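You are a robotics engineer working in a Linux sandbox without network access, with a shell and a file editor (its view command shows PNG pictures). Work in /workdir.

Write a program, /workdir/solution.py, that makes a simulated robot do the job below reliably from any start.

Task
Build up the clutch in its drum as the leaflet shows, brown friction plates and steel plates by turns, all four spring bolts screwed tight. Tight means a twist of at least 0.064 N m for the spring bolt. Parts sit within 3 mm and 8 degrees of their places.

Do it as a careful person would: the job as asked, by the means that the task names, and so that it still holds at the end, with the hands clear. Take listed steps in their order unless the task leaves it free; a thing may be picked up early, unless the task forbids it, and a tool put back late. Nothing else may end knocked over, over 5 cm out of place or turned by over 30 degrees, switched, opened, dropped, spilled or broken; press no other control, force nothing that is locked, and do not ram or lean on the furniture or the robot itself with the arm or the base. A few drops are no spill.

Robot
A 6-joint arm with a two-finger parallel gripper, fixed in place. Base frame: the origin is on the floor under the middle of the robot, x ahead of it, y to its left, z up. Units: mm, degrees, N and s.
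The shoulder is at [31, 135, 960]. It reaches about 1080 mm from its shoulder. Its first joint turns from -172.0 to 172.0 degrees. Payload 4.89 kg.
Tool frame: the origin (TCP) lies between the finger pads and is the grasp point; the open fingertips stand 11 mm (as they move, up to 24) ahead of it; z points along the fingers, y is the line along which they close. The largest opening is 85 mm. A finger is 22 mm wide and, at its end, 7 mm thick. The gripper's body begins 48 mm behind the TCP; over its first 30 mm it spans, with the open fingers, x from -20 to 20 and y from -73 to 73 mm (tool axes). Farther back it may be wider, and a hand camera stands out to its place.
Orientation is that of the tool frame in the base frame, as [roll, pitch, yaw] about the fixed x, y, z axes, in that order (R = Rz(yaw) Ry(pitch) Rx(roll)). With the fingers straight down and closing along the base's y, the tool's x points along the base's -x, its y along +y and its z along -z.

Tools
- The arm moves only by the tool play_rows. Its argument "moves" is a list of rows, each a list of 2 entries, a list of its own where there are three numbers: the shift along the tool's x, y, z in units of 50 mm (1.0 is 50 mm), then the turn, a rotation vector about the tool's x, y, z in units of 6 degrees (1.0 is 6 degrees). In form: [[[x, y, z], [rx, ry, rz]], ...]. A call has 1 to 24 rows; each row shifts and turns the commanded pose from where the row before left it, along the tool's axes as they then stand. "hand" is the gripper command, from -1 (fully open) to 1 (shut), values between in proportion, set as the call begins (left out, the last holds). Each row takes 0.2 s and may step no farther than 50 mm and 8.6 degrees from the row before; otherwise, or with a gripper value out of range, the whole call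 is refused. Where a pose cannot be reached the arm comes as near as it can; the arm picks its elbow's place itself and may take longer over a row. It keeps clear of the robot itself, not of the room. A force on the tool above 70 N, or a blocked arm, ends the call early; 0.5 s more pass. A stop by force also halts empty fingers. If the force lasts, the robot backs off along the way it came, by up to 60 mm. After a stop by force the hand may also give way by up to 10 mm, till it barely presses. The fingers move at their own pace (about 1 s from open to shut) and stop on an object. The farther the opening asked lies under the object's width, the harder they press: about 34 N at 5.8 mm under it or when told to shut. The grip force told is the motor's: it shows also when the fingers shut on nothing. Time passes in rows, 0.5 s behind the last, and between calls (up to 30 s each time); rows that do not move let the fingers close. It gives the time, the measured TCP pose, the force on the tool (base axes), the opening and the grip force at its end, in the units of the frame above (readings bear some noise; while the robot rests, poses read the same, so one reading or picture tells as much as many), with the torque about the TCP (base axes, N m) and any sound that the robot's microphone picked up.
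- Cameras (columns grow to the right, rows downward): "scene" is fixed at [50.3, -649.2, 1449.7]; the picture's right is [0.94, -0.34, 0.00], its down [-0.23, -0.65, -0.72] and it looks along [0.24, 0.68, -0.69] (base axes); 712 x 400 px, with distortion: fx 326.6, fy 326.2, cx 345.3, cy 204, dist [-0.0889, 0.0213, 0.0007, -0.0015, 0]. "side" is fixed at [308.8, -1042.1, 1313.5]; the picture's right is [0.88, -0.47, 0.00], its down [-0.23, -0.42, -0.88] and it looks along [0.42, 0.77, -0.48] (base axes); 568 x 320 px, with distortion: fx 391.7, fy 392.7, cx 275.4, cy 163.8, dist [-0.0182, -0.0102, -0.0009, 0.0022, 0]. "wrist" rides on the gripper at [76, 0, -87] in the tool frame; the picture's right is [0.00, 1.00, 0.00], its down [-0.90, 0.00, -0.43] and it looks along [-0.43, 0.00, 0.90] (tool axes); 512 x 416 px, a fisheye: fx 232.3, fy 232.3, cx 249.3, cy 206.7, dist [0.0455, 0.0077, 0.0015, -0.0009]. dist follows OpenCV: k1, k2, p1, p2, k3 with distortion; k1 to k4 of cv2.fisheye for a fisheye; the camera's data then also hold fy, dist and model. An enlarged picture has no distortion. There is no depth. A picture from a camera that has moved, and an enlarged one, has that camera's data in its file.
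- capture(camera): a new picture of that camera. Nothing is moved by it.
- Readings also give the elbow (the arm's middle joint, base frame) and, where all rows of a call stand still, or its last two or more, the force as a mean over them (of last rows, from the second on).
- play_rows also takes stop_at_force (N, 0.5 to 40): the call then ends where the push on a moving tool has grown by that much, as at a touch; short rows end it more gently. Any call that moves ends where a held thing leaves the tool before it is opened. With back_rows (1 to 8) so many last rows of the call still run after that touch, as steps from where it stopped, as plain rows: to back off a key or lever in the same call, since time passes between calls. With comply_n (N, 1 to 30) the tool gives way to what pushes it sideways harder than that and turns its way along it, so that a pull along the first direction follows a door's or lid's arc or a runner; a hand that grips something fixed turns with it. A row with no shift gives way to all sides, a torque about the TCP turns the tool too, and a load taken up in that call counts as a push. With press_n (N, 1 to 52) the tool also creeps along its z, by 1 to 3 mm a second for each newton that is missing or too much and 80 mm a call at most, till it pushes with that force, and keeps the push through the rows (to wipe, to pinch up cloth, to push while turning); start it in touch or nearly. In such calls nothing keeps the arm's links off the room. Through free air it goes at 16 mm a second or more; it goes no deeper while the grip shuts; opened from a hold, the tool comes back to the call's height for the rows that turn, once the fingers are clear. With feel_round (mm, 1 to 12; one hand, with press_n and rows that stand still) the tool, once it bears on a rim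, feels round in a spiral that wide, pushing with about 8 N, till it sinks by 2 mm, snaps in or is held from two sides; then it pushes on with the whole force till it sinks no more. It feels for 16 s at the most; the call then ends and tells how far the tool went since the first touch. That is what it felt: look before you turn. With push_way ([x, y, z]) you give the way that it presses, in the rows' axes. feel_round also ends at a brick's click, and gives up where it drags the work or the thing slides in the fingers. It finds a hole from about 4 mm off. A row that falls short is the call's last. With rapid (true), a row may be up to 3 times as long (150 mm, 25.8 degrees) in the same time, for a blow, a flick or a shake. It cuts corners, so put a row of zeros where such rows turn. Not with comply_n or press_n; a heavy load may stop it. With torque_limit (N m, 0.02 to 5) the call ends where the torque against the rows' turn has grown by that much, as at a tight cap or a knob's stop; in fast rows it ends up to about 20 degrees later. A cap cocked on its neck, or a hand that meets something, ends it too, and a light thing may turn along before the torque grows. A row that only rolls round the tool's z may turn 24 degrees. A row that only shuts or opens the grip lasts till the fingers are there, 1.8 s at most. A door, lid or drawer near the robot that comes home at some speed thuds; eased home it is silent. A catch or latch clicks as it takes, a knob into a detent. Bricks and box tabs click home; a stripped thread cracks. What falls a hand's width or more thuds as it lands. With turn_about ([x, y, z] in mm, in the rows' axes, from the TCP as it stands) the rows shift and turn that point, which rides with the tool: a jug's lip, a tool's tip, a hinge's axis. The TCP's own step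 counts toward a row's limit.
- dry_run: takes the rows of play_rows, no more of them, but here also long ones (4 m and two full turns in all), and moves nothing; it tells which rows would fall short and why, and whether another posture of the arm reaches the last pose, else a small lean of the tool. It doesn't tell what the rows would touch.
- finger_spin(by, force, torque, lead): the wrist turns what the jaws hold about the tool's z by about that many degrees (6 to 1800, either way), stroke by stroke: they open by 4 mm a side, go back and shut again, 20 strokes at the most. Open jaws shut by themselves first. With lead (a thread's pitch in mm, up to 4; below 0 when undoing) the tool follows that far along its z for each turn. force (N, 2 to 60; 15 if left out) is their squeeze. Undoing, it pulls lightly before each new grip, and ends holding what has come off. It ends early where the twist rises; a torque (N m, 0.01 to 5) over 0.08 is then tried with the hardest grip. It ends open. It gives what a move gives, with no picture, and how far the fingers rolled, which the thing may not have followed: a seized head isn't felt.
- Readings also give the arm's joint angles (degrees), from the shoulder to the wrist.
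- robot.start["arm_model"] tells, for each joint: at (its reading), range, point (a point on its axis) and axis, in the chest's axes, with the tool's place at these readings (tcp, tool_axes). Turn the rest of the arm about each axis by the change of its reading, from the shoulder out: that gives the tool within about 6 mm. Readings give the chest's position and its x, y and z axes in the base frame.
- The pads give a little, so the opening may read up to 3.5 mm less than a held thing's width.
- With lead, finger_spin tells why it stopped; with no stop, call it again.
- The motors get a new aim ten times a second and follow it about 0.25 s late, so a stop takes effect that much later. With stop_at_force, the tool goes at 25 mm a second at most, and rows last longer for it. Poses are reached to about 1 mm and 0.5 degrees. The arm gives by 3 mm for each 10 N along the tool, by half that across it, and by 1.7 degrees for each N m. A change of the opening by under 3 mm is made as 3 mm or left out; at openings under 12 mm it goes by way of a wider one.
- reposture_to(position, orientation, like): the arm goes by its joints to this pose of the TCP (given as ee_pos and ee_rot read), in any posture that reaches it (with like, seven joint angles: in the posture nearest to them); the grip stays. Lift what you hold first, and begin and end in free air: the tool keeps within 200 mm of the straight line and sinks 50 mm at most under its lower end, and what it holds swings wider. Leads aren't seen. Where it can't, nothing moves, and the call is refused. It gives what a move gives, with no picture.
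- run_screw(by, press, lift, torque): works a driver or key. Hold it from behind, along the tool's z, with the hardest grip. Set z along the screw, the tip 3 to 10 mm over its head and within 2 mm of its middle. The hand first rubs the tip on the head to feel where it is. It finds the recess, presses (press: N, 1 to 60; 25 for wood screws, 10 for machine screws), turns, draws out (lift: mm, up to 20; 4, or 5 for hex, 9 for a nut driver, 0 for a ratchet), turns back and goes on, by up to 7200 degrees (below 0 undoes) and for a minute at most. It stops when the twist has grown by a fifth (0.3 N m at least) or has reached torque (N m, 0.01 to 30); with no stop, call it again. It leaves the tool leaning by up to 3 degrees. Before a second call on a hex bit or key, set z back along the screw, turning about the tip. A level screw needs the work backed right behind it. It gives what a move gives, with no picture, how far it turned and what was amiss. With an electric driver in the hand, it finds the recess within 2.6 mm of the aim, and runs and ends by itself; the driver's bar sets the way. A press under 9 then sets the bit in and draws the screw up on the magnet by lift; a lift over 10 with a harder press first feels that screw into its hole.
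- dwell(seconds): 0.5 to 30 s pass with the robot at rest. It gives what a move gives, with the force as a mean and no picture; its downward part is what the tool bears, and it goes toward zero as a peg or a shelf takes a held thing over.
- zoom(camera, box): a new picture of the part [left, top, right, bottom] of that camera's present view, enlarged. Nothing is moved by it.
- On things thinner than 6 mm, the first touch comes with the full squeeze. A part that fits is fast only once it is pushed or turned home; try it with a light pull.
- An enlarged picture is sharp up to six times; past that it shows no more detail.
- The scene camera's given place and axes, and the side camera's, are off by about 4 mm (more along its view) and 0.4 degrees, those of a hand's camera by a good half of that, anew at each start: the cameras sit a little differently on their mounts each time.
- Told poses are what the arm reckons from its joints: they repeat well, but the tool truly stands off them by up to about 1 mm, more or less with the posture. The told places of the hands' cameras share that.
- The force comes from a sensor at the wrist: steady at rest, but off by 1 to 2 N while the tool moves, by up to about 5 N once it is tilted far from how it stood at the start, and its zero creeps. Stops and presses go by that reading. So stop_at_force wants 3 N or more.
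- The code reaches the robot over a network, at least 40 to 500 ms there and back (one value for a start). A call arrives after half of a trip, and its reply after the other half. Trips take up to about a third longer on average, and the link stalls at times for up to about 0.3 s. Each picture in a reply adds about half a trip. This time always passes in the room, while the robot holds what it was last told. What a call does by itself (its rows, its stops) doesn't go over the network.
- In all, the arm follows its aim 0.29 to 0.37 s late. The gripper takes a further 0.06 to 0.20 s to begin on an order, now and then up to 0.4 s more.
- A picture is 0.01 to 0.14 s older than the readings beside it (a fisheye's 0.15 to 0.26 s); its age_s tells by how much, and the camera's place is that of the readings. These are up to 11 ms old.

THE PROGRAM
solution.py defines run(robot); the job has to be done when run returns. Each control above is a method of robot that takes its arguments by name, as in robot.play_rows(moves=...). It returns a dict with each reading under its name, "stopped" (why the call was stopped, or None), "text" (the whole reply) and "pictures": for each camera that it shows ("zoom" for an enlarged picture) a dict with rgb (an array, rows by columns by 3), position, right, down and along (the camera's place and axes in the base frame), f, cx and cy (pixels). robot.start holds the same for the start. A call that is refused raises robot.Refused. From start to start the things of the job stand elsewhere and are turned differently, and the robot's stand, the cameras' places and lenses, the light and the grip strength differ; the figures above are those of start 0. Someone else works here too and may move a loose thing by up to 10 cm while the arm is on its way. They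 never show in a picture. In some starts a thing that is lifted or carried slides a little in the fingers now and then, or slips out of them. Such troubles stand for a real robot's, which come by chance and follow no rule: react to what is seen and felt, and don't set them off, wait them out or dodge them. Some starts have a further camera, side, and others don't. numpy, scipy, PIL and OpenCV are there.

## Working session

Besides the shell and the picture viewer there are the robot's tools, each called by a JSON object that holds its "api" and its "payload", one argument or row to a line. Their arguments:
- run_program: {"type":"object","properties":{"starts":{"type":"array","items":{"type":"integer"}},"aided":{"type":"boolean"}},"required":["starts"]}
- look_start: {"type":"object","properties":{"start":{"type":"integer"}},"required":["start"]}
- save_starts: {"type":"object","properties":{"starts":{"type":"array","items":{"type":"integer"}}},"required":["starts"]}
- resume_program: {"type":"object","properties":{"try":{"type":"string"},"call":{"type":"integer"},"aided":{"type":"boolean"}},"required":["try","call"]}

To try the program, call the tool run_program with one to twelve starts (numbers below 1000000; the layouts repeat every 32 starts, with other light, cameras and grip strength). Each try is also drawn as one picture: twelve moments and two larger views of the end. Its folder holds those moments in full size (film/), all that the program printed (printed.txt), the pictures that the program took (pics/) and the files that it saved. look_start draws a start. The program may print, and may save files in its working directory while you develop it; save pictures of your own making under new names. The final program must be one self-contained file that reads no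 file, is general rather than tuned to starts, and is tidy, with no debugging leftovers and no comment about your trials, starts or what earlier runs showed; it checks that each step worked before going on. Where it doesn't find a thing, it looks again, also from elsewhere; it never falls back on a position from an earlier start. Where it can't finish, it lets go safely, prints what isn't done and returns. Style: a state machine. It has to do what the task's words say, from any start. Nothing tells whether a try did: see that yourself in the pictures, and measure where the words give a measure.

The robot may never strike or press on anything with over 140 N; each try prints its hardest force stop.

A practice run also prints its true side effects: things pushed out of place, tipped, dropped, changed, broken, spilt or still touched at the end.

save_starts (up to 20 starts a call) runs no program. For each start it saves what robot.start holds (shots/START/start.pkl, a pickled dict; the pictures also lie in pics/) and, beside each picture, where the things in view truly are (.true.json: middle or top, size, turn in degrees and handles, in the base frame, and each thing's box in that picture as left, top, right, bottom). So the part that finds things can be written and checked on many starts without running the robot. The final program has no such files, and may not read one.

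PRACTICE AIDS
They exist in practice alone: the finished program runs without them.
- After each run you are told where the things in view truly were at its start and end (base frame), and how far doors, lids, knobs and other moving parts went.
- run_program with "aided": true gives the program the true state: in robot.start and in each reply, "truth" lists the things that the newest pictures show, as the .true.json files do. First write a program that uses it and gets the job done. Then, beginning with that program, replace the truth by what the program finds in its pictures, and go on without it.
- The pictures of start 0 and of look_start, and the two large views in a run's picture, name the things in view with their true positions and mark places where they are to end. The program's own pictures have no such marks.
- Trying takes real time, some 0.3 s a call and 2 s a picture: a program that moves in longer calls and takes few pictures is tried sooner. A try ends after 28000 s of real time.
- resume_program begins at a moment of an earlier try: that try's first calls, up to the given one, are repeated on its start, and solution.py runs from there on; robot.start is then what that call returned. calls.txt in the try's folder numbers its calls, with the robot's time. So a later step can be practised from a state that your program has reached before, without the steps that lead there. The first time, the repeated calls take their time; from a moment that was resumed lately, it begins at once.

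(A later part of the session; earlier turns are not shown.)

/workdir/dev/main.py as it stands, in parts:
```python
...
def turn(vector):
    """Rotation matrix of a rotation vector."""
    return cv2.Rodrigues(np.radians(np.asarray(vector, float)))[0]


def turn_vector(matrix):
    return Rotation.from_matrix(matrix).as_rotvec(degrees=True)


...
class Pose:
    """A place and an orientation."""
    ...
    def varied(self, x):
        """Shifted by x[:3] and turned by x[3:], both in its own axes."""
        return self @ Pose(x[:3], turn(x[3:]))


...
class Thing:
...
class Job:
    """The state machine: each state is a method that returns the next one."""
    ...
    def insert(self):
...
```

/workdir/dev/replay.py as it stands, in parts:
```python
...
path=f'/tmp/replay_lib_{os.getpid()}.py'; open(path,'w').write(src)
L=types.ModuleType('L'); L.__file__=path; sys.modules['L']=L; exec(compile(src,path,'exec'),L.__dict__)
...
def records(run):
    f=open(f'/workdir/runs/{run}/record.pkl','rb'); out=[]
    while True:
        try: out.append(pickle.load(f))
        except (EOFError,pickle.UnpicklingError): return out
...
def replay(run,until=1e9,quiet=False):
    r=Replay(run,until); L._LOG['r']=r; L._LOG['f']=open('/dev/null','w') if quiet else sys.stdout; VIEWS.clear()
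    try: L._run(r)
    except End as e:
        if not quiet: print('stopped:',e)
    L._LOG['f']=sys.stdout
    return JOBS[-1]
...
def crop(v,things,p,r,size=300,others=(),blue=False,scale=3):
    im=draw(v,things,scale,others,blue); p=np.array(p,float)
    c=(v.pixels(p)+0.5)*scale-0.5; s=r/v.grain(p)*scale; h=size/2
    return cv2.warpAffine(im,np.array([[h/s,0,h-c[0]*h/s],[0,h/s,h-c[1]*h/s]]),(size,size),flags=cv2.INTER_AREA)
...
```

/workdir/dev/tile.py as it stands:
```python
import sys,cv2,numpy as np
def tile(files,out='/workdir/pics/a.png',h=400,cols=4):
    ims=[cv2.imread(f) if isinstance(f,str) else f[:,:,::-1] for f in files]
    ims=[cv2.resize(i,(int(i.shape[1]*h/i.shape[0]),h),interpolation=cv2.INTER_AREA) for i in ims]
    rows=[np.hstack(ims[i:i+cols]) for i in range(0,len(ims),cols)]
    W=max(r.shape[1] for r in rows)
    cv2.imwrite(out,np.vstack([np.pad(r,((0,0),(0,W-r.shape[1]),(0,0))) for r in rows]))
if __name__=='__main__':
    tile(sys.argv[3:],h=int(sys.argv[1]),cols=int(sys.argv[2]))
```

{"api": "run_program", "payload": {
  "starts": [1,2,3,15]
}}

```text
start 1: the program ran to its end; ended at 203 s after 112 calls; force stops 0; side effects: none; picture: runs/013_start1/film.png
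truly, at the start (base frame, mm): bronze thrust washer middle [610.0, -236.0, 758.0], turned -90.0 degrees; clutch hub middle [602.0, -144.0, 765.0], turned 179.0 degrees; brown friction plate middle [674.0, 188.0, 759.0], turned -79.0 degrees; steel plate middle [822.0, -456.0, 758.0], turned -66.0 degrees; brown friction plate middle [703.0, 41.0, 759.0], turned -69.0 degrees; steel plate middle [867.0, -599.0, 758.0], turned -52.0 degrees; brown friction plate middle [831.0, 219.0, 759.0], turned -59.0 degrees; steel plate middle [714.0, -646.0, 758.0], turned -38.0 degrees; brown friction plate middle [860.0, 72.0, 759.0], turned -49.0 degrees; pressure plate middle [687.0, -502.0, 767.0], turned 6.0 degrees; blue clutch spring middle [777.0, -134.0, 759.0], turned 126.0 degrees; blue clutch spring middle [731.0, -279.0, 755.0], turned 88.0 degrees; blue clutch spring middle [754.0, -318.0, 751.0], turned 46.0 degrees; blue clutch spring middle [655.0, -326.0, 760.0], turned -90.0 degrees; spring bolt middle [689.0, -205.0, 752.0], turned -180.0 degrees; spring bolt middle [655.0, -281.0, 765.0], turned -90.0 degrees
truly, at the end (base frame, mm): bronze thrust washer middle [613.0, -234.0, 758.0], turned -83.0 degrees; clutch hub middle [602.0, -144.0, 765.0], turned 179.0 degrees; brown friction plate middle [674.0, 188.0, 759.0], turned -79.0 degrees; steel plate middle [822.0, -456.0, 758.0], turned -66.0 degrees; brown friction plate middle [703.0, 41.0, 759.0], turned -69.0 degrees; steel plate middle [867.0, -599.0, 758.0], turned -52.0 degrees; brown friction plate middle [831.0, 219.0, 759.0], turned -59.0 degrees; steel plate middle [714.0, -646.0, 758.0], turned -38.0 degrees; brown friction plate middle [860.0, 72.0, 759.0], turned -49.0 degrees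; pressure plate middle [687.0, -502.0, 767.0], turned 6.0 degrees; blue clutch spring middle [777.0, -134.0, 759.0], turned 126.0 degrees; blue clutch spring middle [731.0, -279.0, 755.0], turned 88.0 degrees; blue clutch spring middle [754.0, -318.0, 751.0], turned 46.0 degrees; blue clutch spring middle [655.0, -326.0, 760.0], turned -90.0 degrees; spring bolt middle [689.0, -205.0, 752.0], turned -180.0 degrees; spring bolt middle [655.0, -281.0, 765.0], turned -90.0 degrees
Traceback (most recent call last):
  File "solution.py", line 1636, in run
    try: _run(_LOG['r'])
         ~~~~^^^^^^^^^^^
  File "solution.py", line 1590, in run
    state = state()
  File "solution.py", line 1310, in choose
    self.count_try(f'the {self.step.name} could not be fitted')
    ~~~~~~~~~~~~~~^^^^^^^^^^^^^^^^^^^^^^^^^^^^^^^^^^^^^^^^^^^^^
  File "solution.py", line 1131, in count_try
    raise GiveUp(failure)
<run_path>.GiveUp: the washer could not be fitted

start 2: the program ran to its end; ended at 136 s after 60 calls; force stops 0; side effects: none; picture: runs/013_start2/film.png
truly, at the start (base frame, mm): bronze thrust washer middle [599.0, -120.0, 758.0], turned -85.0 degrees; clutch hub middle [653.0, 6.0, 765.0], turned -80.0 degrees; brown friction plate middle [684.0, 341.0, 759.0], turned -88.0 degrees; steel plate middle [835.0, -300.0, 758.0], turned -78.0 degrees; brown friction plate middle [689.0, 191.0, 759.0], turned -78.0 degrees; steel plate middle [848.0, -449.0, 758.0], turned -64.0 degrees; brown friction plate middle [844.0, 346.0, 759.0], turned -68.0 degrees; steel plate middle [688.0, -463.0, 758.0], turned -50.0 degrees; brown friction plate middle [849.0, 196.0, 759.0], turned -58.0 degrees; pressure plate middle [768.0, -328.0, 767.0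], turned 148.0 degrees; blue clutch spring middle [688.0, -113.0, 760.0], turned -85.0 degrees; blue clutch spring middle [741.0, -133.0, 759.0], turned 139.0 degrees; blue clutch spring middle [822.0, -173.0, 749.0], turned 10.0 degrees; blue clutch spring middle [651.0, -206.0, 760.0], turned -85.0 degrees; spring bolt middle [644.0, -116.0, 765.0], turned -85.0 degrees; spring bolt middle [647.0, -161.0, 765.0], turned -85.0 degrees
truly, at the end (base frame, mm): bronze thrust washer middle [821.0, -65.0, 782.0], turned -42.0 degrees; clutch hub middle [653.0, 6.0, 765.0], turned -80.0 degrees; brown friction plate middle [684.0, 341.0, 759.0], turned -88.0 degrees; steel plate middle [835.0, -300.0, 758.0], turned -78.0 degrees; brown friction plate middle [689.0, 191.0, 759.0], turned -78.0 degrees; steel plate middle [848.0, -449.0, 758.0], turned -64.0 degrees; brown friction plate middle [844.0, 346.0, 759.0], turned -68.0 degrees; steel plate middle [688.0, -463.0, 758.0], turned -50.0 degrees; brown friction plate middle [849.0, 196.0, 759.0], turned -58.0 degrees; pressure plate middle [768.0, -328.0, 767.0], turned 148.0 degrees; blue clutch spring middle [688.0, -113.0, 760.0], turned -85.0 degrees; blue clutch spring middle [741.0, -133.0, 759.0], turned 139.0 degrees; blue clutch spring middle [822.0, -173.0, 749.0], turned 10.0 degrees; blue clutch spring middle [651.0, -206.0, 760.0], turned -85.0 degrees; spring bolt middle [644.0, -116.0, 765.0], turned -85.0 degrees; spring bolt middle [647.0, -161.0, 765.0], turned -85.0 degrees
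Traceback (most recent call last):
  File "solution.py", line 1636, in run
    try: _run(_LOG['r'])
         ~~~~^^^^^^^^^^^
  File "solution.py", line 1590, in run
    state = state()
  File "solution.py", line 1551, in verify
    raise GiveUp('not seated')
<run_path>.GiveUp: not seated

start 3: the program ran to its end; ended at 1747 s after 522 calls; force stops 0; side effects: none; picture: runs/013_start3/film.png
truly, at the start (base frame, mm): bronze thrust washer middle [656.0, -89.0, 758.0], turned -89.0 degrees; clutch hub middle [700.0, 13.0, 765.0], turned -90.0 degrees; brown friction plate middle [743.0, 357.0, 759.0], turned -93.0 degrees; steel plate middle [861.0, -306.0, 758.0], turned -76.0 degrees; brown friction plate middle [735.0, 207.0, 759.0], turned -83.0 degrees; steel plate middle [879.0, -455.0, 758.0], turned -62.0 degrees; brown friction plate middle [903.0, 349.0, 759.0], turned -73.0 degrees; steel plate middle [720.0, -474.0, 758.0], turned -48.0 degrees; brown friction plate middle [895.0, 199.0, 759.0], turned -63.0 degrees; pressure plate middle [790.0, -333.0, 767.0], turned -154.0 degrees; blue clutch spring middle [769.0, -4.0, 749.0], turned 87.0 degrees; blue clutch spring middle [747.0, -132.0, 760.0], turned -89.0 degrees; blue clutch spring middle [866.0, -182.0, 751.0], turned 119.0 degrees; blue clutch spring middle [661.0, -156.0, 760.0], turned -54.0 degrees; spring bolt middle [728.0, -73.0, 761.0], turned -169.0 degrees; spring bolt middle [702.0, -133.0, 765.0], turned -89.0 degrees
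truly, at the end (base frame, mm): bronze thrust washer middle [870.0, -65.0, 781.0], turned -46.0 degrees; clutch hub middle [870.0, -65.0, 807.0], turned -93.0 degrees; brown friction plate middle [870.0, -65.0, 799.0], turned -120.0 degrees; steel plate middle [870.0, -65.0, 801.0], turned -92.0 degrees; brown friction plate middle [870.0, -65.0, 788.0], turned -90.0 degrees; steel plate middle [870.0, -65.0, 790.0], turned -62.0 degrees; brown friction plate middle [870.0, -65.0, 804.0], turned -90.0 degrees; steel plate middle [870.0, -65.0, 796.0], turned -62.0 degrees; brown friction plate middle [870.0, -65.0, 793.0], turned -90.0 degrees; pressure plate middle [870.0, -65.0, 816.0], turned -91.0 degrees; blue clutch spring middle [888.0, -84.0, 821.0], turned 19.0 degrees; blue clutch spring middle [888.0, -48.0, 821.0], turned -28.0 degrees; blue clutch spring middle [851.0, -47.0, 821.0], turned 119.0 degrees; blue clutch spring middle [851.0, -83.0, 821.0], turned 53.0 degrees; spring bolt middle [887.0, -84.0, 833.0], turned 142.0 degrees; spring bolt middle [851.0, -83.0, 833.0], turned -110.0 degrees
The clutch is built up and its four bolts are tight.

start 15: the program ran to its end; ended at 145 s after 57 calls; force stops 0; side effects: none; picture: runs/013_start15/film.png
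truly, at the start (base frame, mm): bronze thrust washer middle [590.0, -259.0, 758.0], turned -82.0 degrees; clutch hub middle [660.0, -137.0, 765.0], turned -96.0 degrees; brown friction plate middle [681.0, 188.0, 759.0], turned -78.0 degrees; steel plate middle [842.0, -471.0, 758.0], turned -83.0 degrees; brown friction plate middle [711.0, 41.0, 759.0], turned -68.0 degrees; steel plate middle [840.0, -621.0, 758.0], turned -70.0 degrees; brown friction plate middle [838.0, 220.0, 759.0], turned -58.0 degrees; steel plate middle [680.0, -619.0, 758.0], turned -56.0 degrees; brown friction plate middle [868.0, 73.0, 759.0], turned -48.0 degrees; pressure plate middle [734.0, -478.0, 765.0], turned 10.0 degrees; blue clutch spring middle [679.0, -247.0, 760.0], turned -82.0 degrees; blue clutch spring middle [727.0, -296.0, 753.0], turned -78.0 degrees; blue clutch spring middle [872.0, -320.0, 751.0], turned -160.0 degrees; blue clutch spring middle [646.0, -342.0, 760.0], turned -82.0 degrees; spring bolt middle [634.0, -253.0, 765.0], turned -82.0 degrees; spring bolt middle [640.0, -298.0, 765.0], turned -82.0 degrees
truly, at the end (base frame, mm): bronze thrust washer middle [819.0, -215.0, 782.0], turned 2.0 degrees; clutch hub middle [660.0, -137.0, 765.0], turned -96.0 degrees; brown friction plate middle [681.0, 188.0, 759.0], turned -78.0 degrees; steel plate middle [842.0, -471.0, 758.0], turned -83.0 degrees; brown friction plate middle [711.0, 41.0, 759.0], turned -68.0 degrees; steel plate middle [840.0, -621.0, 758.0], turned -70.0 degrees; brown friction plate middle [838.0, 220.0, 759.0], turned -58.0 degrees; steel plate middle [680.0, -619.0, 758.0], turned -56.0 degrees; brown friction plate middle [868.0, 73.0, 759.0], turned -48.0 degrees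; pressure plate middle [734.0, -478.0, 765.0], turned 10.0 degrees; blue clutch spring middle [679.0, -247.0, 760.0], turned -82.0 degrees; blue clutch spring middle [727.0, -296.0, 753.0], turned -78.0 degrees; blue clutch spring middle [872.0, -320.0, 751.0], turned -160.0 degrees; blue clutch spring middle [646.0, -342.0, 760.0], turned -82.0 degrees; spring bolt middle [634.0, -253.0, 765.0], turned -82.0 degrees; spring bolt middle [640.0, -298.0, 765.0], turned -82.0 degrees
Traceback (most recent call last):
  File "solution.py", line 1636, in run
    try: _run(_LOG['r'])
         ~~~~^^^^^^^^^^^
  File "solution.py", line 1590, in run
    state = state()
  File "solution.py", line 1551, in verify
    raise GiveUp('not seated')
<run_path>.GiveUp: not seated
```

```bash
cd /workdir; for s in 1 2 15; do echo == $s; grep -v identify runs/013_start$s/log.txt | sed -n '5,16p' | cut -c1-170; done
```

```text
== 1
#42 t93 choose <washer [610.3 -235.5 757.7] y0.0 t1.3> False 0.77
#45 t98 locate <washer [610.3 -235.5 757.7] y0.0 t1.3> <washer [611.3 -236.4 756.7] y0.0 t0.1> 0.80
#45 t98 grasp P[611.3 -236.4 776.7][90.0 155.8 -0.07] lean 0.09 entry 43 cost 2.00 flush False
#48 t104 down None 0.15 [0.94 1.01 0.15]
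#49 t106 gripped 35.10 19.50
#51 t108 choose <washer [611.3 -236.4 756.7] y0.0 t0.1> False 3.19
#54 t112 locate <washer [611.3 -236.4 756.7] y0.0 t0.1> <washer [613.0 -234.8 756.4] y0.0 t0.1> 0.79
#54 t112 grasp P[613.0 -234.7 776.3][-115.7 -137.9 0.15] lean 0.10 entry 43 cost 2.00 flush False
#58 t120 down stopped in row 9: the force on the tool changed by as much as was asked; the commanded pose now lies on the row's line, as far along as the tool got 5.11 [0
#59 t121 choose <washer [613.0 -234.8 756.4] y0.0 t0.1> False 4.57
#62 t124 locate <washer [613.0 -234.8 756.4] y0.0 t0.1> <washer [612.7 -234.9 756.4] y0.0 t0.0> 0.75
#62 t124 grasp P[612.7 -234.9 776.4][90.0 155.9 0.03] lean 0.04 entry 43 cost 2.00 flush False
== 2
#38 t89 choose <washer [600.0 -120.1 757.1] y0.0 t1.7> False 0.28
#41 t96 locate <washer [600.0 -120.1 757.1] y0.0 t1.7> <washer [600.9 -120.8 756.1] y0.0 t0.0> 0.84
#41 t96 grasp P[600.9 -120.8 775.6][76.1 163.1 0.05] lean 0.03 entry 47 cost 0.00 flush False
#44 t102 down None -0.56 [0.15 1.17 -0.56]
#45 t104 gripped 37.10 20.40
#46 t105 carry 13.40 P[821.5 -64.9 779.8][0.00 0.00 29.9]
#48 t109 held washer P[-0.87 0.96 1.61][-1.92 -1.96 0.00] 0.68
#48 t109 place [-0.02 -0.15 -0.16] 0.79
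#50 t115 insert stopped in row 16: the force on the tool changed by as much as was asked; the commanded pose now lies on the row's line, as far along as the tool got 4.85
#52 t122 felt [2.14 0.50 4.95] [-0.66 -0.27 0.47]
#53 t124 felt on [2.14 0.40 4.85] [-3.20 0.40 10.1]
#60 t135 verify washer [0.69 -0.20 0.86] 2.29 -0.00 0.86
== 15
#34 t87 choose <washer [590.4 -258.9 756.7] y0.0 t0.8> False 0.12
#37 t94 locate <washer [590.4 -258.9 756.7] y0.0 t0.8> <washer [591.3 -259.8 756.1] y0.0 t0.1> 0.83
#37 t94 grasp P[591.4 -259.8 775.5][-155.9 -90.0 0.12] lean 0.08 entry 47 cost 0.00 flush False
#41 t104 down None -1.25 [0.03 -0.43 -1.25]
#42 t107 gripped 37.40 26.60
#43 t108 carry 24.53 P[821.3 -215.4 780.0][0.00 0.00 89.9]
#45 t113 held washer P[-0.57 -0.98 1.84][-1.99 1.24 0.00] 0.65
#45 t113 place [-0.23 -0.06 0.12] 0.84
#47 t120 insert stopped in row 15: the force on the tool changed by as much as was asked; the commanded pose now lies on the row's line, as far along as the tool got 5.88
#49 t129 felt [-1.74 -0.58 6.08] [-0.54 -0.36 0.30]
#50 t131 felt on [-1.64 -0.58 5.88] [-0.50 -0.20 0.70]
#57 t144 verify washer [-1.04 -0.30 1.71] 3.47 0.00 0.80
```

```bash
cd /workdir; grep -v "identify\|choose\|gripped" runs/013_start3/log.txt | sed -n '5,400p' | sed 's/^#[0-9]* //; s/friction plate/fr/g; s/steel plate/st/g; s/the push on the tool.*felt/PUSH/' | cut -c1-150 | head -170
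```

```text
t88 locate <washer [657.7 -88.4 757.5] y-0.0 t2.5> <washer [657.9 -89.4 755.6] y0.0 t0.3> 0.72
t88 again <washer [657.9 -89.4 755.6] y0.0 t0.3> 0.72
t88 grasp P[657.8 -89.4 775.1][76.0 163.0 0.29] lean 0.26 entry 47 cost 0.00 flush False
t95 down None -0.08 [0.60 0.99 -0.08]
t98 carry 9.35 P[871.3 -65.1 779.7][0.00 0.00 39.6]
t102 held washer P[-0.27 0.91 1.51][-2.47 -1.71 0.00] 0.67
t102 place [-0.17 0.10 0.15] 0.84
t108 insert stopped in row 16: the force on the tool changed by as much as was asked; the commanded pose now lies on the row's line, as far along as t
t115 felt [1.67 1.49 4.75] [-0.59 -0.75 0.84]
t117 felt on [1.67 1.39 4.65] [-3.40 0.80 10.2]
t129 verify washer [0.49 0.42 0.88] 1.20 -0.00 0.86
t136 locate <hub [700.6 13.7 764.4] y-0.4 t0.1> <hub [701.4 12.9 764.9] y-0.4 t0.1> 0.90
t136 grasp P[701.4 12.9 786.3][69.4 165.9 0.03] lean 0.11 entry 72.60 cost 0.00 flush False
t142 down None -1.63 [0.63 0.54 -1.62]
t145 carry 0.35 P[871.3 -65.1 781.7][0.00 0.00 -0.42]
t148 held hub P[0.42 0.17 -0.32][0.03 -0.05 -0.01] 0.88
t148 place [-0.14 0.15 0.01] 0.84
t154 insert None 0.12 [0.29 0.16 0.12] [-3.20 -2.40 4.00]
t167 verify hub [0.57 0.41 -0.02] 0.01 -0.01 0.87
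t174 locate <fr [736.4 207.5 759.0] y6.7 t0.4> <fr [736.2 206.9 759.0] y6.6 t0.3> 0.70
t174 grasp P[736.2 207.0 770.2][10.4 -179.6 0.50] lean 0.33 entry 64.30 cost 0.00 flush False
t180 down stopped in row 10: the force on the tool changed by as much as was asked; the commanded pose now lies on the row's line, as far along as the
t183 carry 0.15 P[871.3 -65.1 807.3][0.00 0.00 -0.42]
t187 held fr P[-0.25 0.39 2.15][0.16 -1.14 0.20] 0.60
t187 place [0.16 0.00 0.06] 0.80
t192 insert None 0.92 [0.85 2.16 0.92] [-0.70 0.20 2.10]
t204 verify fr [-0.54 0.08 0.25] 0.38 -0.09 0.60
t204 hub P[871.5 -64.7 781.7][-0.01 -0.01 -0.46] 0.87
t213 locate <st [879.9 -455.7 757.8] y27.6 t0.5> <st [880.2 -455.0 757.1] y27.6 t0.3> 1.00
t213 grasp P[878.5 -454.9 772.5][3.68 173.7 -0.20] lean 6.28 entry 61.80 cost 3.20 flush False
t220 down None -0.25 [2.05 2.64 -0.04]
t223 carry 0.35 P[871.3 -65.1 808.5][0.00 0.00 29.5]
t227 held st P[-0.09 0.45 1.49][-0.14 0.01 -0.02] 0.79
t227 place [-0.04 -0.10 -0.01] 0.78
t232 insert None -0.34 [1.32 2.33 -0.34] [-0.30 -0.10 -0.30]
t243 verify st [0.26 0.38 -0.01] 0.05 0.01 0.83
t243 hub P[871.5 -64.7 781.7][-0.01 -0.00 -0.45] 0.84
t251 locate <fr [896.1 198.3 758.7] y-3.1 t0.8> <fr [896.2 198.9 758.9] y-3.2 t0.2> 0.69
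t251 grasp P[896.2 198.9 770.6][-10.7 179.7 0.30] lean 0.19 entry 68.30 cost 2.00 flush False
t257 down None 0.11 [0.17 2.42 0.12]
t260 carry 0.07 P[871.3 -65.1 808.4][0.00 0.00 -30.4]
t264 held fr P[-0.25 0.85 1.56][1.02 -0.94 0.04] 0.59
t264 place [-0.19 0.17 -0.04] 0.73
t269 insert None 0.08 [1.00 1.94 0.08] [-0.40 0.60 0.80]
t280 verify fr [-0.21 -0.07 0.44] 0.35 0.09 0.61
t280 hub P[871.6 -64.8 781.7][-0.00 -0.01 -0.46] 0.89
t290 locate <st [721.4 -474.1 756.7] y11.5 t0.4> <st [721.2 -474.4 757.2] y11.5 t0.3> 1.00
t290 grasp P[721.1 -474.4 771.6][-18.1 178.8 -0.05] lean 0.26 entry 61.80 cost 2.00 flush False
t297 down stopped in row 10: the force on the tool changed by as much as was asked; the commanded pose now lies on the row's line, as far along as the
t300 carry 0.15 P[871.3 -65.1 808.6][0.00 0.00 -0.46]
t304 held st P[0.07 0.31 1.63][0.01 -0.03 -0.05] 0.90
t304 place [-0.05 -0.06 0.03] 0.82
t309 insert None 1.23 [0.38 1.16 1.23] [0.20 0.20 0.20]
t320 verify st [0.25 -0.08 -0.45] 0.23 0.01 0.89
t320 hub P[871.6 -64.9 781.6][-0.00 -0.00 -0.47] 0.88
t328 locate <fr [904.1 348.1 759.1] y16.8 t0.3> <fr [903.5 348.7 759.7] y16.5 t0.5> 0.69
t328 grasp P[903.5 348.8 771.4][-10.3 179.5 -0.67] lean 0.48 entry 68.30 cost 2.00 flush False
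t334 down None 2.82 [-1.56 1.28 2.80]
t337 carry 0.05 P[871.3 -65.1 805.3][0.00 0.00 -0.42]
t341 held fr P[0.56 -1.16 0.09][-2.47 1.33 -1.05] 0.12
t341 dropped None P[870.3 -63.7 859.5][15.6 178.1 0.46]
t392 locate <fr [744.6 357.0 758.9] y26.9 t1.1> <fr [743.9 356.8 759.0] y26.7 t0.0> 0.69
t392 grasp P[743.9 356.8 770.7][-10.5 179.7 0.02] lean 0.02 entry 68.30 cost 2.00 flush False
t399 down stopped in row 10: the force on the tool changed by as much as was asked; the commanded pose now lies on the row's line, as far along as the
t402 carry 0.07 P[871.3 -65.1 808.5][0.00 0.00 -0.42]
t406 held fr P[0.13 0.40 0.76][-0.59 -0.86 -0.44] 0.66
t406 place [-0.27 0.14 -0.16] 0.79
t411 insert None 1.83 [-0.81 -0.57 1.83] [0.30 0.40 0.70]
t430 felt [-5.51 -3.77 -3.47] [-2.21 -1.89 9.11]
t430 felt on [-5.51 -3.77 -3.47] [-2.21 -1.89 9.11]
t441 verify fr [-0.14 -0.11 0.36] 0.28 -0.33 0.68
t441 hub P[871.5 -65.4 781.7][-0.00 -0.01 -1.21] 0.90
t449 locate <pressure plate [792.0 -333.5 766.7] y26.2 t7.2> <pressure plate [790.8 -333.6 766.7] y26.0 t7.7> 1.00
t449 grasp P[788.3 -334.9 788.3][51.0 166.8 8.30] lean 7.65 entry 29.80 cost 0.00 flush False
t456 down None -0.27 [-1.18 0.73 -0.37]
t459 aside 0.71 P[702.9 -324.0 756.4][0.00 0.00 33.4]
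t473 locate <st [862.1 -306.9 756.5] y13.8 t1.4> <st [862.1 -306.1 756.9] y13.5 t0.3> 0.99
t473 grasp P[862.0 -306.1 771.3][-21.2 178.5 -0.10] lean 0.30 entry 61.80 cost 2.00 flush False
t479 down None 0.08 [-1.55 0.94 0.07]
t482 carry 0.14 P[871.3 -65.1 809.4][0.00 0.00 -1.21]
t485 held st P[-0.16 0.16 1.20][0.04 -0.08 -0.12] 0.91
t485 place [0.06 0.01 -0.03] 0.79
t490 insert None -0.06 [0.09 0.89 -0.06] [-0.50 -0.10 0.50]
t502 verify st [0.10 -0.14 -0.01] 0.23 -0.23 0.87
t502 hub P[871.6 -65.2 781.7][-0.01 -0.00 -1.24] 0.89
t510 locate <fr [906.5 348.2 757.6] y16.0 t1.0> <fr [903.4 349.1 758.9] y16.6 t0.2> 0.69
t510 grasp P[903.4 349.2 770.6][10.4 -179.6 0.31] lean 0.20 entry 68.30 cost 2.00 flush False
t519 down None -0.14 [0.31 0.43 -0.15]
t522 carry 0.04 P[871.3 -65.1 808.6][0.00 0.00 -0.42]
t526 held fr P[-0.59 0.38 1.67][0.21 -0.40 0.13] 0.66
t526 place [0.23 -0.03 0.10] 0.75
t531 insert None -0.59 [-0.76 0.61 -0.59] [-1.20 -0.40 1.50]
t543 verify fr [0.38 -0.04 -0.18] 0.30 0.05 0.67
t543 hub P[871.7 -65.6 781.6][0.00 -0.01 -1.23] 0.86
t551 locate <pressure plate [702.2 -322.8 767.7] y33.1 t0.2> <pressure plate [702.4 -322.3 767.4] y33.1 t0.0> 1.00
t551 grasp P[702.3 -322.3 789.2][85.7 158.2 0.00] lean 0.05 entry 29.80 cost 0.00 flush False
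t557 down None -0.37 [-0.84 1.21 -0.37]
t560 carry inf None
t560 aside 2.34 P[720.1 -473.0 758.2][0.00 0.00 54.4]
t572 locate <pressure plate [719.5 -472.5 767.4] y54.3 t0.1> <pressure plate [720.2 -471.9 767.5] y54.4 t0.1> 1.00
t572 grasp P[720.2 -471.9 789.3][55.0 171.3 0.00] lean 0.08 entry 29.80 cost 0.00 flush False
t578 down None 0.27 [-0.60 0.67 0.27]
t582 carry 17.54 P[871.3 -65.1 805.7][0.00 0.00 88.8]
t586 held pressure plate P[0.39 -0.09 -0.16][0.05 -0.03 -0.01] 0.95
t586 place [0.05 -0.14 -0.05] 0.77
t591 insert None -0.09 [-0.79 0.71 -0.09] [-1.30 0.20 2.80]
t603 verify pressure plate [0.68 -0.19 -0.04] 0.26 -0.00 0.90
t603 hub P[871.5 -65.4 781.6][0.01 0.00 -1.26] 0.84
t629 locate <spring [748.9 -132.0 758.1] y10.9 t6.9> <spring [748.2 -132.1 757.7] y9.6 t0.8> 0.98
t629 grasp P[748.3 -131.8 780.6][-31.8 -176.9 1.24] lean 0.83 entry 28 cost 0.00 flush False
t638 down None 0.09 [-1.34 1.18 0.08]
t641 carry 0.58 P[890.1 -47.2 810.2][0.00 0.00 70.0]
t645 held spring P[1.79 -0.39 -0.47][-0.53 -1.61 0.00] 0.63
t645 place [-0.02 -0.03 0.01] 0.93
t649 insert stopped in row 8: the force on the tool changed by as much as was asked; the commanded pose now lies on the row's line, as far along as th
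t656 felt [-0.08 2.15 -2.87] [-0.66 -0.04 2.35]
t656 felt on [-0.08 2.15 -2.87] [-0.66 -0.04 2.35]
t668 verify spring [1.10 -0.82 -1.33] 4.19 -0.35 0.76
t668 hub P[871.5 -65.5 781.7][0.00 0.00 -1.29] 0.89
t691 locate <spring [867.7 -182.2 749.4] y-12.3 t4.4> <spring [867.7 -181.3 749.9] y-2.9 t2.9> 0.82
t691 grasp P[866.8 -182.1 772.7][50.5 171.1 3.76] lean 2.86 entry 28 cost 0.00 flush False
t701 down None -2.02 [0.50 -0.31 -2.02]
t704 carry 0.30 P[853.3 -46.3 810.2][0.00 0.00 -10.0]
t707 held spring P[1.41 -0.57 -0.32][-0.80 -1.08 -0.00] 0.64
t707 place [-0.43 -0.28 0.00] 0.83
t711 insert stopped in row 7: the force on the tool changed by as much as was asked; the commanded pose now lies on the row's line, as far along as th
t720 felt [1.18 -1.03 -2.35] [-0.57 0.11 1.32]
t720 felt on [1.18 -1.03 -2.35] [-0.57 0.11 1.32]
t732 verify spring [-0.29 -0.40 -1.36] 4.04 -2.07 0.67
t732 hub P[870.9 -65.0 781.7][-0.00 -0.01 -0.33] 0.89
t752 locate <spring [662.5 -155.3 758.6] y-18.8 t4.3> <spring [662.4 -155.7 758.6] y-25.0 t2.5> 0.88
t752 grasp P[662.0 -154.8 781.4][120.0 131.1 -1.73] lean 2.52 entry 28 cost 0.00 flush False
t761 down None -0.72 [0.57 0.55 -0.73]
t764 carry 0.53 P[852.8 -83.4 810.2][0.00 0.00 90.0]
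t770 held spring P[1.01 -0.95 -0.02][-0.66 -0.68 0.01] 0.66
t770 place [-0.33 -0.05 0.01] 0.93
t774 insert stopped in row 7: the force on the tool changed by as much as was asked; the commanded pose now lies on the row's line, as far along as th
t780 felt [0.92 1.50 -1.75] [-0.52 -0.10 1.65]
t780 felt on [0.92 1.50 -1.75] [-0.52 -0.10 1.65]
t792 verify spring [0.11 0.39 -1.08] 3.46 1.01 0.73
t792 hub P[871.5 -65.0 781.7][0.00 -0.00 -0.40] 0.86
t813 locate <spring [771.6 -5.35 747.6] y174.4 t91.7> <spring [770.0 -4.28 748.4] y160.2 t91.2> 0.61
t813 again <spring [768.9 -4.32 750.4] y-167.6 t79.1> 0.67
t813 grasp P[762.1 -5.25 770.4][6.97 156.6 4.41] lean 23.40 entry 28 cost 12.87 flush False
t822 down None -0.03 [0.32 -0.05 0.10]
t825 carry 19.50 P[889.6 -83.7 817.7][0.00 0.00 110.0]
t830 held spring P[0.04 -0.13 -0.05][0.45 -0.02 0.00] 0.57
t830 place [0.00 0.00 0.00] 0.00
t835 insert stopped in row 7: the force on the tool changed by as much as was asked; the commanded pose now lies on the row's line, as far along as th
t841 felt [0.78 0.78 7.89] [1.50 -0.59 -1.10]
t842 felt on [0.78 0.38 6.59] [1.50 -0.60 -1.50]
t856 verify spring [0.41 -0.32 -0.54] 4.79 0.72 0.59
t856 hub P[871.6 -65.2 781.7][-0.00 0.01 -0.28] 0.73
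t871 locate <bolt [621.3 -133.8 751.2] y18.9 t2.8> <bolt [621.2 -134.3 751.2] y18.2 t1.6> 0.84
t871 grasp P[621.2 -133.5 781.2][18.5 178.8 -2.52] lean 1.62 entry 21.00 cost 0.00 flush False
t879 down None -0.38 [-0.07 -0.81 -0.36]
t882 carry 0.03 P[889.8 -46.8 828.2][0.00 0.00 20.0]
t885 held bolt P[0.46 0.13 0.03][-0.73 -0.43 -0.06] 0.80
t885 place [0.56 0.01 0.01] 0.68
t890 insert None -1.63 [0.19 0.17 -1.63] [-0.20 0.60 0.20]
t901 verify bolt [0.66 -0.31 -1.77] 2.53 1.74 0.74
t901 hub P[871.5 -65.3 781.7][0.00 0.00 -0.53] 0.84
t911 on head None [0.10 -0.15 -2.00]
t974 spin None 1060.00 [-0.50 -1.15 -4.60] 53.8, 0.0, 51.8, 105.2, 89.4, 155.4]
elbow: [395.9, -68.9, 1210.9]
chest position: [-0.2, -0.0, 960.0]
chest axes: [[1.0, 0.0, 0.0], [0.0, 1.0, 0.0], [0.0, 0.0, 1.0]]
fingers rolled: 1060.0
strokes: 7
t1034 spin None 900.00 [-0.60 -1.35 -5.90]  53.6, 0.0, 52.6, 106.2, 89.0, 155.2]
```

```bash
cd /workdir; grep "^#" runs/013_start3/log.txt | grep -v "identify\|gripped\| hub P" | awk '{t=substr($2,2)+0; if (t>1000) print}' | sed 's/^#[0-9]* //; s/stopped in row.*tool got/PUSH/; s/the twist at the wrist.*asked for/TWIST/' | cut -c1-140; grep -c . runs/013_start3/calls.txt; tail -1 runs/013_start3/log.txt
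```

```text
t1034 spin None 900.00 [-0.60 -1.35 -5.90]  53.6, 0.0, 52.6, 106.2, 89.0, 155.2]
t1067 spin TWIST 182.00 [-0.50 -1.35 -6.10] 213.0]
t1080 screwed [0.16 -0.47 0.11] 1.78 0.81
t1080 choose <bolt [620.7 -172.8 751.0] y34.3 t2.7> False 0.31
t1092 locate <bolt [620.7 -172.8 751.0] y34.3 t2.7> <bolt [620.7 -173.3 751.4] y36.1 t2.3> 0.82
t1092 grasp P[621.8 -173.7 781.4][-80.6 -158.4 0.61] lean 2.30 entry 21.00 cost 0.00 flush False
t1100 down None -0.75 [-0.71 0.79 -0.71]
t1103 carry 0.03 P[853.6 -46.1 828.2][0.00 0.00 80.0]
t1106 held bolt P[0.30 -0.19 0.32][0.22 -0.63 -2.75] 0.68
t1106 place [-0.16 -0.13 0.01] 0.73
t1111 insert None -1.39 [0.02 -0.53 -1.39] [-2.00 -0.50 0.20]
t1123 verify bolt [-0.03 0.16 -2.29] 1.33 -56.52 0.76
t1132 on head None [0.31 -1.01 -1.87]
t1194 spin None 1060.00 [-1.19 -0.31 -3.87] 48.1, 0.0, 62.7, 110.8, 90.4, 154.3]
t1255 spin None 900.00 [-0.49 -0.11 -5.77]  48.4, 0.0, 62.3, 110.3, 90.0, 153.8]
t1288 spin TWIST 181.00 [-0.79 -0.31 -7.07] 242.1]
t1300 screwed [0.37 -0.04 -0.30] 2.05 0.82
t1300 choose <bolt [703.4 -133.1 764.2] y35.4 t3.4> False 0.38
t1314 locate <bolt [703.4 -133.1 764.2] y35.4 t3.4> <bolt [703.0 -133.1 764.3] y31.3 t1.5> 0.83
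t1314 grasp P[703.4 -132.4 794.3][2.10 -179.3 2.11] lean 1.50 entry 21.00 cost 0.00 flush False
t1321 down None -0.70 [0.14 0.39 -0.71]
t1324 carry 0.05 P[852.3 -82.9 828.2][0.00 0.00 10.00]
t1327 held bolt P[0.46 0.19 0.31][-0.28 -0.06 -0.67] 0.78
t1327 place [0.00 0.21 0.01] 0.73
t1332 insert None -1.75 [-0.16 0.57 -1.75] [0.90 -0.80 -0.60]
t1344 verify bolt [-0.21 0.23 -1.59] 1.37 0.93 0.69
t1354 on head None [0.06 0.59 -0.67]
t1416 spin None 1050.00 [-1.94 -0.71 -2.47] 48.4, 0.0, 61.6, 109.4, 89.9, 154.1]
t1486 spin None 1080.00 [-1.64 0.09 -4.57] 48.1, 0.0, 62.7, 111.0, 89.9, 154.4]
t1507 spin TWIST 19.00 [-1.44 0.29 -4.77] 1243.0]
t1519 screwed [0.09 0.06 0.16] 2.30 0.78
t1519 choose <bolt [729.7 -72.6 760.0] y8.9 t2.4> False 0.66
t1532 locate <bolt [729.7 -72.6 760.0] y8.9 t2.4> <bolt [729.3 -72.4 760.4] y9.6 t2.7> 0.82
t1532 grasp P[730.2 -73.5 790.4][60.6 -168.4 -3.92] lean 2.71 entry 21.00 cost 0.00 flush False
t1541 down None 0.25 [-0.23 0.97 0.29]
t1544 carry 0.05 P[888.9 -84.3 828.2][0.00 0.00 -40.0]
t1548 held bolt P[-0.45 0.24 0.17][0.56 0.33 -4.53] 0.78
t1548 place [0.31 0.28 0.01] 0.75
t1552 insert None -1.15 [-0.43 0.02 -1.15] [-0.40 -0.30 -0.30]
t1564 verify bolt [0.15 -0.20 -1.88] 1.33 63.83 0.78
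t1574 on head None [-0.51 0.03 -1.98]
t1638 spin None 1060.00 [-2.21 -0.17 -4.48] 54.0, 0.0, 51.5, 105.3, 90.4, 151.9]
t1697 spin None 900.00 [-1.41 -0.67 -6.78]  54.2, 0.0, 51.4, 105.3, 89.5, 152.0]
t1730 spin TWIST 181.00 [-1.51 -0.27 -7.38] 207.9]
t1743 screwed [0.18 0.01 -0.29] 1.66 0.72
t1746 cpu 109.52
522
#522 t1746 cpu 109.52
```

View /workdir/runs/013_start3/film.png

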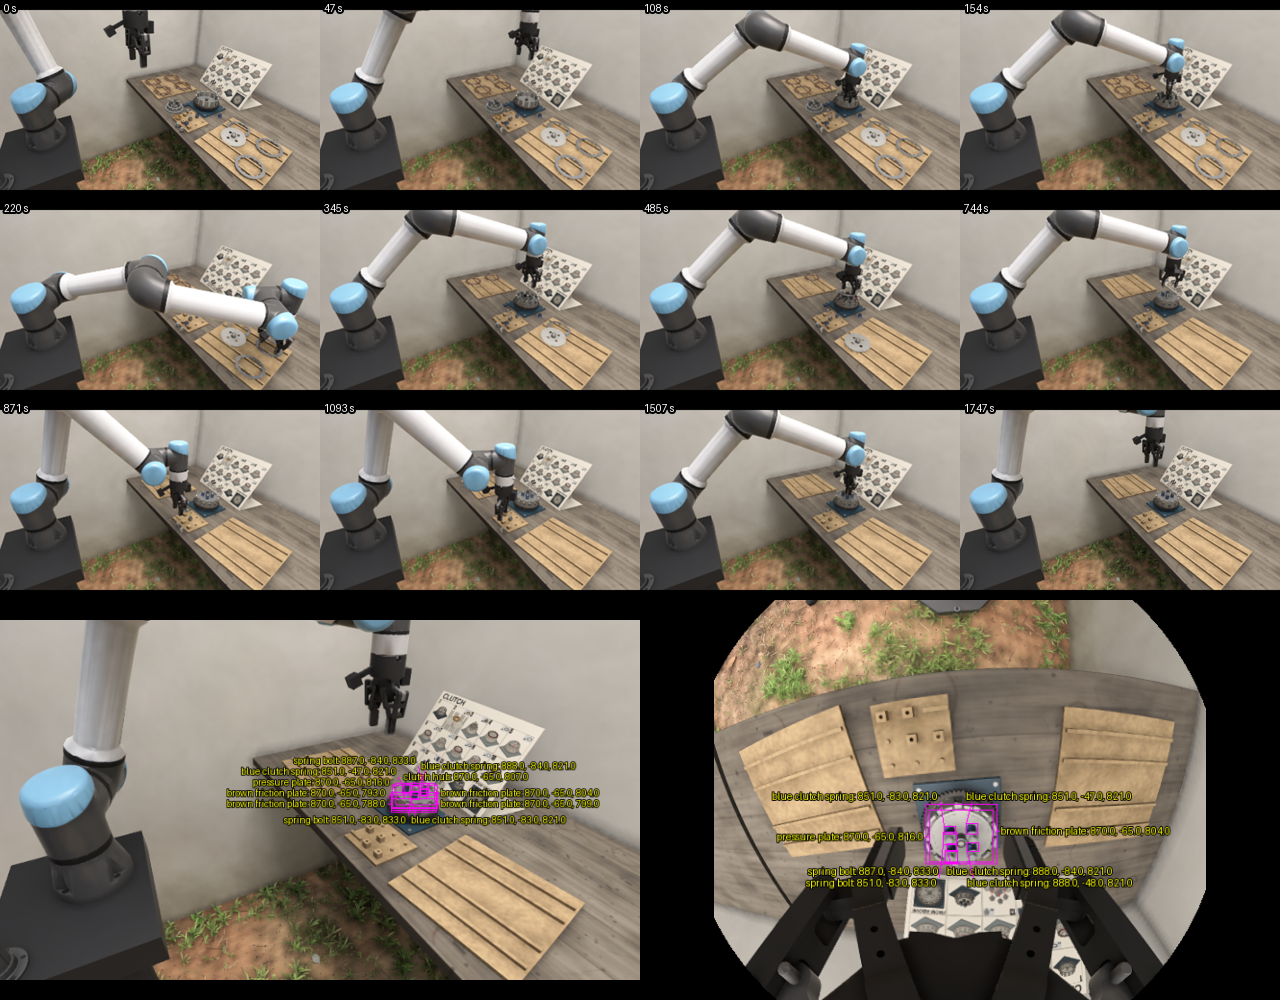

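```bash
cd /workdir; cat > /tmp/f.py <<'E'
import sys; sys.path.insert(0,'/workdir/dev')
from replay import *
from scipy.optimize import least_squares
from scipy.spatial.transform import Rotation as Ro
rec=records(sys.argv[1])
def P(r): return L.Pose(r['ee_pos'],Ro.from_euler('xyz',r['ee_rot'],degrees=True).as_matrix())
segs=[];cur=[];C=L.Pose()
for i,(n,k,r) in enumerate(rec[1:],1):
    if n=='play_rows' and not r['stopped'] and 'press_n' not in k:
        for m in k['moves']: C=C@L.Pose(np.array(m[0])*50,L.turn(np.array(m[1])*6))
        still=sum(1 for m in k['moves'][-2:] if not np.any(m))
        cur.append((i,C,P(r),still,'stop_at_force' in k,len(k['moves'])))
    elif n=='zoom':
        cur.append((i,C,P(r),9,False,0)) if 'ee_pos' in r else None
    else:
        segs.append(cur);cur=[];C=L.Pose()
segs.append(cur)
seg=sorted(segs,key=len)[-1]
good=[s for s in seg if s[3]>=2]
A0=good[0][2]@good[0][1].inv
def res(x,ss):
    A=A0.varied(x); return np.concatenate([np.r_[s[2].p-(A@s[1]).p,L.turn_vector(s[2].R@(A@s[1]).R.T)*3] for s in ss])
x=least_squares(res,np.zeros(6),args=(good,),loss='soft_l1',f_scale=0.3).x
for s,r in list(zip(seg,res(x,seg).reshape(-1,6)))[:48]: print(s[0],s[3:],s[2].p.round(),r[:3].round(1),(r[3:]/3).round(2))
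E
python3 /tmp/f.py 013_start3; grep " insert stop" runs/013_start3/log.txt | sed 's/stopped in row.*tool got/PUSH/'
```

```text
214 (1, False, 1) [ 701. -322.  789.] [ 0.5 -0.1  0.3] [ 0.1  -0.18 -0.15]
215 (0, False, 3) [ 700. -322.  820.] [-0.1  0.2  0.5] [ 0.1  -0.18 -0.15]
216 (1, False, 1) [ 700. -322.  819.] [-0.1  0.2  0.2] [ 0.1  -0.18 -0.15]
217 (2, False, 10) [ 862. -306.  841.] [-0.3  0.2 -0. ] [ 0.02  0.11 -0.15]
219 (1, False, 1) [ 862. -306.  841.] [-0.3  0.2 -0. ] [ 0.02  0.11 -0.25]
220 (0, False, 2) [ 860. -305.  804.] [-0.2 -0.1  0.8] [ 0.13 -0.03  0.09]
221 (1, True, 9) [ 860. -305.  771.] [-0.3 -0.   0.5] [ 0.13 -0.04 -0.01]
222 (1, False, 1) [ 860. -305.  770.] [-0.3  0.1 -0.7] [ 0.13 -0.04 -0.01]
223 (0, False, 3) [ 861. -305.  793.] [-0.1  0.  -0.1] [ 0.13 -0.03  0.09]
224 (2, False, 12) [870. -64. 855.] [ 0.2  0.2 -0.2] [ 0.24 -0.07 -0.15]
226 (2, False, 3) [870. -64. 852.] [ 0.1  0.2 -0. ] [ 0.29 -0.15 -0.28]
227 (1, True, 11) [871. -65. 824.] [0.8 0.  0.1] [ 0.29 -0.15 -0.28]
228 (1, False, 1) [871. -66. 824.] [ 0.9 -0.1  0.4] [ 0.19 -0.14 -0.18]
229 (0, False, 4) [871. -66. 854.] [0.6 0.  0.7] [ 0.19 -0.14 -0.18]
230 (1, False, 1) [871. -65. 853.] [ 0.6  0.1 -0.7] [ 0.19 -0.14 -0.18]
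231 (2, False, 5) [871. -65. 887.] [ 0.7 -0.3 -0.3] [-0.16  0.03  0.23]
233 (2, False, 18) [871. -64. 887.] [ 0.7 -0.1 -0.3] [ 0.06  0.01 -0.07]
235 (1, False, 1) [871. -64. 887.] [ 0.7 -0.1 -0.3] [ 0.06  0.01 -0.07]
236 (2, False, 16) [906. 349. 839.] [ 0.6 -0.  -0.6] [0.28 0.01 0.11]
238 (1, False, 1) [906. 350. 839.] [ 0.7  0.2 -0.1] [0.28 0.01 0.11]
239 (2, False, 7) [902. 349. 841.] [0.2 0.1 0.1] [ 0.33  0.01 -0.23]
240 (1, False, 2) [904. 350. 803.] [ 0.5 -0.4 -0.2] [ 0.33  0.01 -0.23]
241 (1, True, 9) [904. 350. 770.] [ 0.3 -0.4 -0.3] [ 0.33  0.01 -0.23]
242 (1, False, 1) [904. 350. 770.] [ 0.3 -0.4 -0.3] [ 0.33  0.01 -0.23]
243 (0, False, 3) [904. 350. 792.] [ 0.4 -0.4 -0.3] [ 0.33  0.01 -0.23]
244 (2, False, 16) [872. -65. 854.] [ 0.5 -0.6 -0.4] [-0.04 -0.01  0.27]
246 (2, False, 3) [872. -65. 851.] [ 0.5 -0.1 -0.1] [-0.29 -0.12 -0.09]
247 (1, True, 11) [872. -66. 821.] [-0.1 -0.3 -0.4] [-0.29 -0.12 -0.09]
248 (1, False, 1) [872. -66. 821.] [-0.2 -0.2 -0.5] [ 0.07 -0.39 -0.09]
249 (0, False, 4) [872. -66. 852.] [-0.4 -0.1 -0.1] [ 0.07 -0.39 -0.09]
250 (1, False, 1) [872. -66. 852.] [-0.4  0.1  0. ] [ 0.26  0.08 -0.1 ]
251 (2, False, 5) [870. -65. 887.] [-0.4 -0.7 -0.5] [ 0.25 -0.03 -0.18]
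253 (2, False, 18) [870. -65. 887.] [-0.2 -0.6 -0.3] [ 0.04  0.03 -0.08]
255 (1, False, 1) [870. -65. 887.] [-0.2 -0.6 -0.2] [ 0.04  0.03 -0.08]
256 (2, False, 24) [ 701. -322.  859.] [ 0.1 -0.3 -0. ] [-0.3  -0.01  0.02]
258 (1, False, 1) [ 701. -322.  859.] [ 0.1 -0.3  0.1] [-0.3  -0.01  0.12]
259 (0, False, 2) [ 702. -321.  820.] [ 0.5 -0.3 -0.4] [-0.04 -0.03  0.08]
260 (1, True, 9) [ 702. -321.  789.] [ 0.4 -0.  -0.1] [-0.12 -0.08  0.08]
261 (1, False, 1) [ 702. -321.  789.] [ 0.4 -0.   0. ] [-0.12 -0.08  0.08]
262 (0, False, 3) [ 702. -321.  811.] [0.4 0.1 0. ] [-0.12 -0.08  0.08]
263 (2, False, 8) [ 718. -471.  825.] [ 0.4 -0.4  0.5] [ 0.1  -0.23  0.13]
264 (0, False, 1) [ 718. -471.  802.] [ 0.5 -0.3 -0. ] [ 0.1  -0.23  0.03]
265 (0, True, 5) [ 718. -472.  789.] [ 1.  -0.8  0.6] [ 0.02 -0.18  0.03]
266 (1, False, 1) [ 718. -472.  789.] [ 0.9 -0.8  0.6] [ 0.02 -0.18  0.03]
267 (0, False, 4) [ 718. -471.  818.] [ 0.5 -0.5 -0.2] [ 0.02 -0.18  0.03]
268 (1, False, 1) [ 718. -471.  818.] [ 0.5 -0.4 -0.1] [ 0.02 -0.18  0.03]
269 (2, False, 6) [ 719. -471.  859.] [0.7 0.1 0.3] [-0.12 -0.1   0.08]
271 (1, False, 1) [ 718. -472.  859.] [0.6 0.  0.3] [-0.12 -0.1   0.08]
#46 t108 insert PUSH 4.65 [0.27 -0.31 4.65] [0.30 0.30 1.20]
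#302 t649 insert PUSH 20.33 [-1.68 1.65 20.3] [0.10 -0.10 1.50]
#326 t711 insert PUSH 21.05 [1.48 0.47 21.1] [-0.10 0.30 1.00]
#349 t774 insert PUSH 21.65 [0.52 -0.00 21.6] [-0.50 0.00 1.70]
#374 t835 insert PUSH 16.99 [0.48 -0.22 17.0] [2.20 -0.70 0.70]
```

```bash
cd /workdir; mkdir -p /tmp/old; cp src/*.py /tmp/old/; cat >> dev/replay.py <<'E'
E
cat > /tmp/h.py <<'E'
import sys; sys.path.insert(0,'/workdir/dev')
from replay import *
import copy
H=[]
_m=L.Job.measure_held
def m(self,view,others=()):
    g=view.tool@self.in_hand
    ok=_m(self,view,others)
    H.append((view,self.part.shape,g,view.tool@self.in_hand,[L.Thing(*o) for o in others],self.seat)); return ok
L.Job.measure_held=m
replay('013_start3',quiet=True,until=400)
ims=[]
for v,s,g,p,o,seat in H:
    if s in (L.SPRING,):
        ims.append(crop(v,[L.Thing(s,g)],g(s.middle),28,400,o,False,2))
for v,s,g,p,o,seat in H:
    if s in (L.SPRING,):
        ims.append(crop(v,[L.Thing(s,p)],g(s.middle),28,400,o,True,2))
for v,s,g,p,o,seat in H:
    if s in (L.WASHER,L.BOLT,L.PRESSURE):
        ims.append(crop(v,[L.Thing(s,p)],g(s.middle),s.radius+12,400,o,False,2))
tile(ims,h=330,cols=4)
E
time python3 /tmp/h.py
```

```text
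real	1m35.697s
user	1m43.543s
sys	0m0.432s
```

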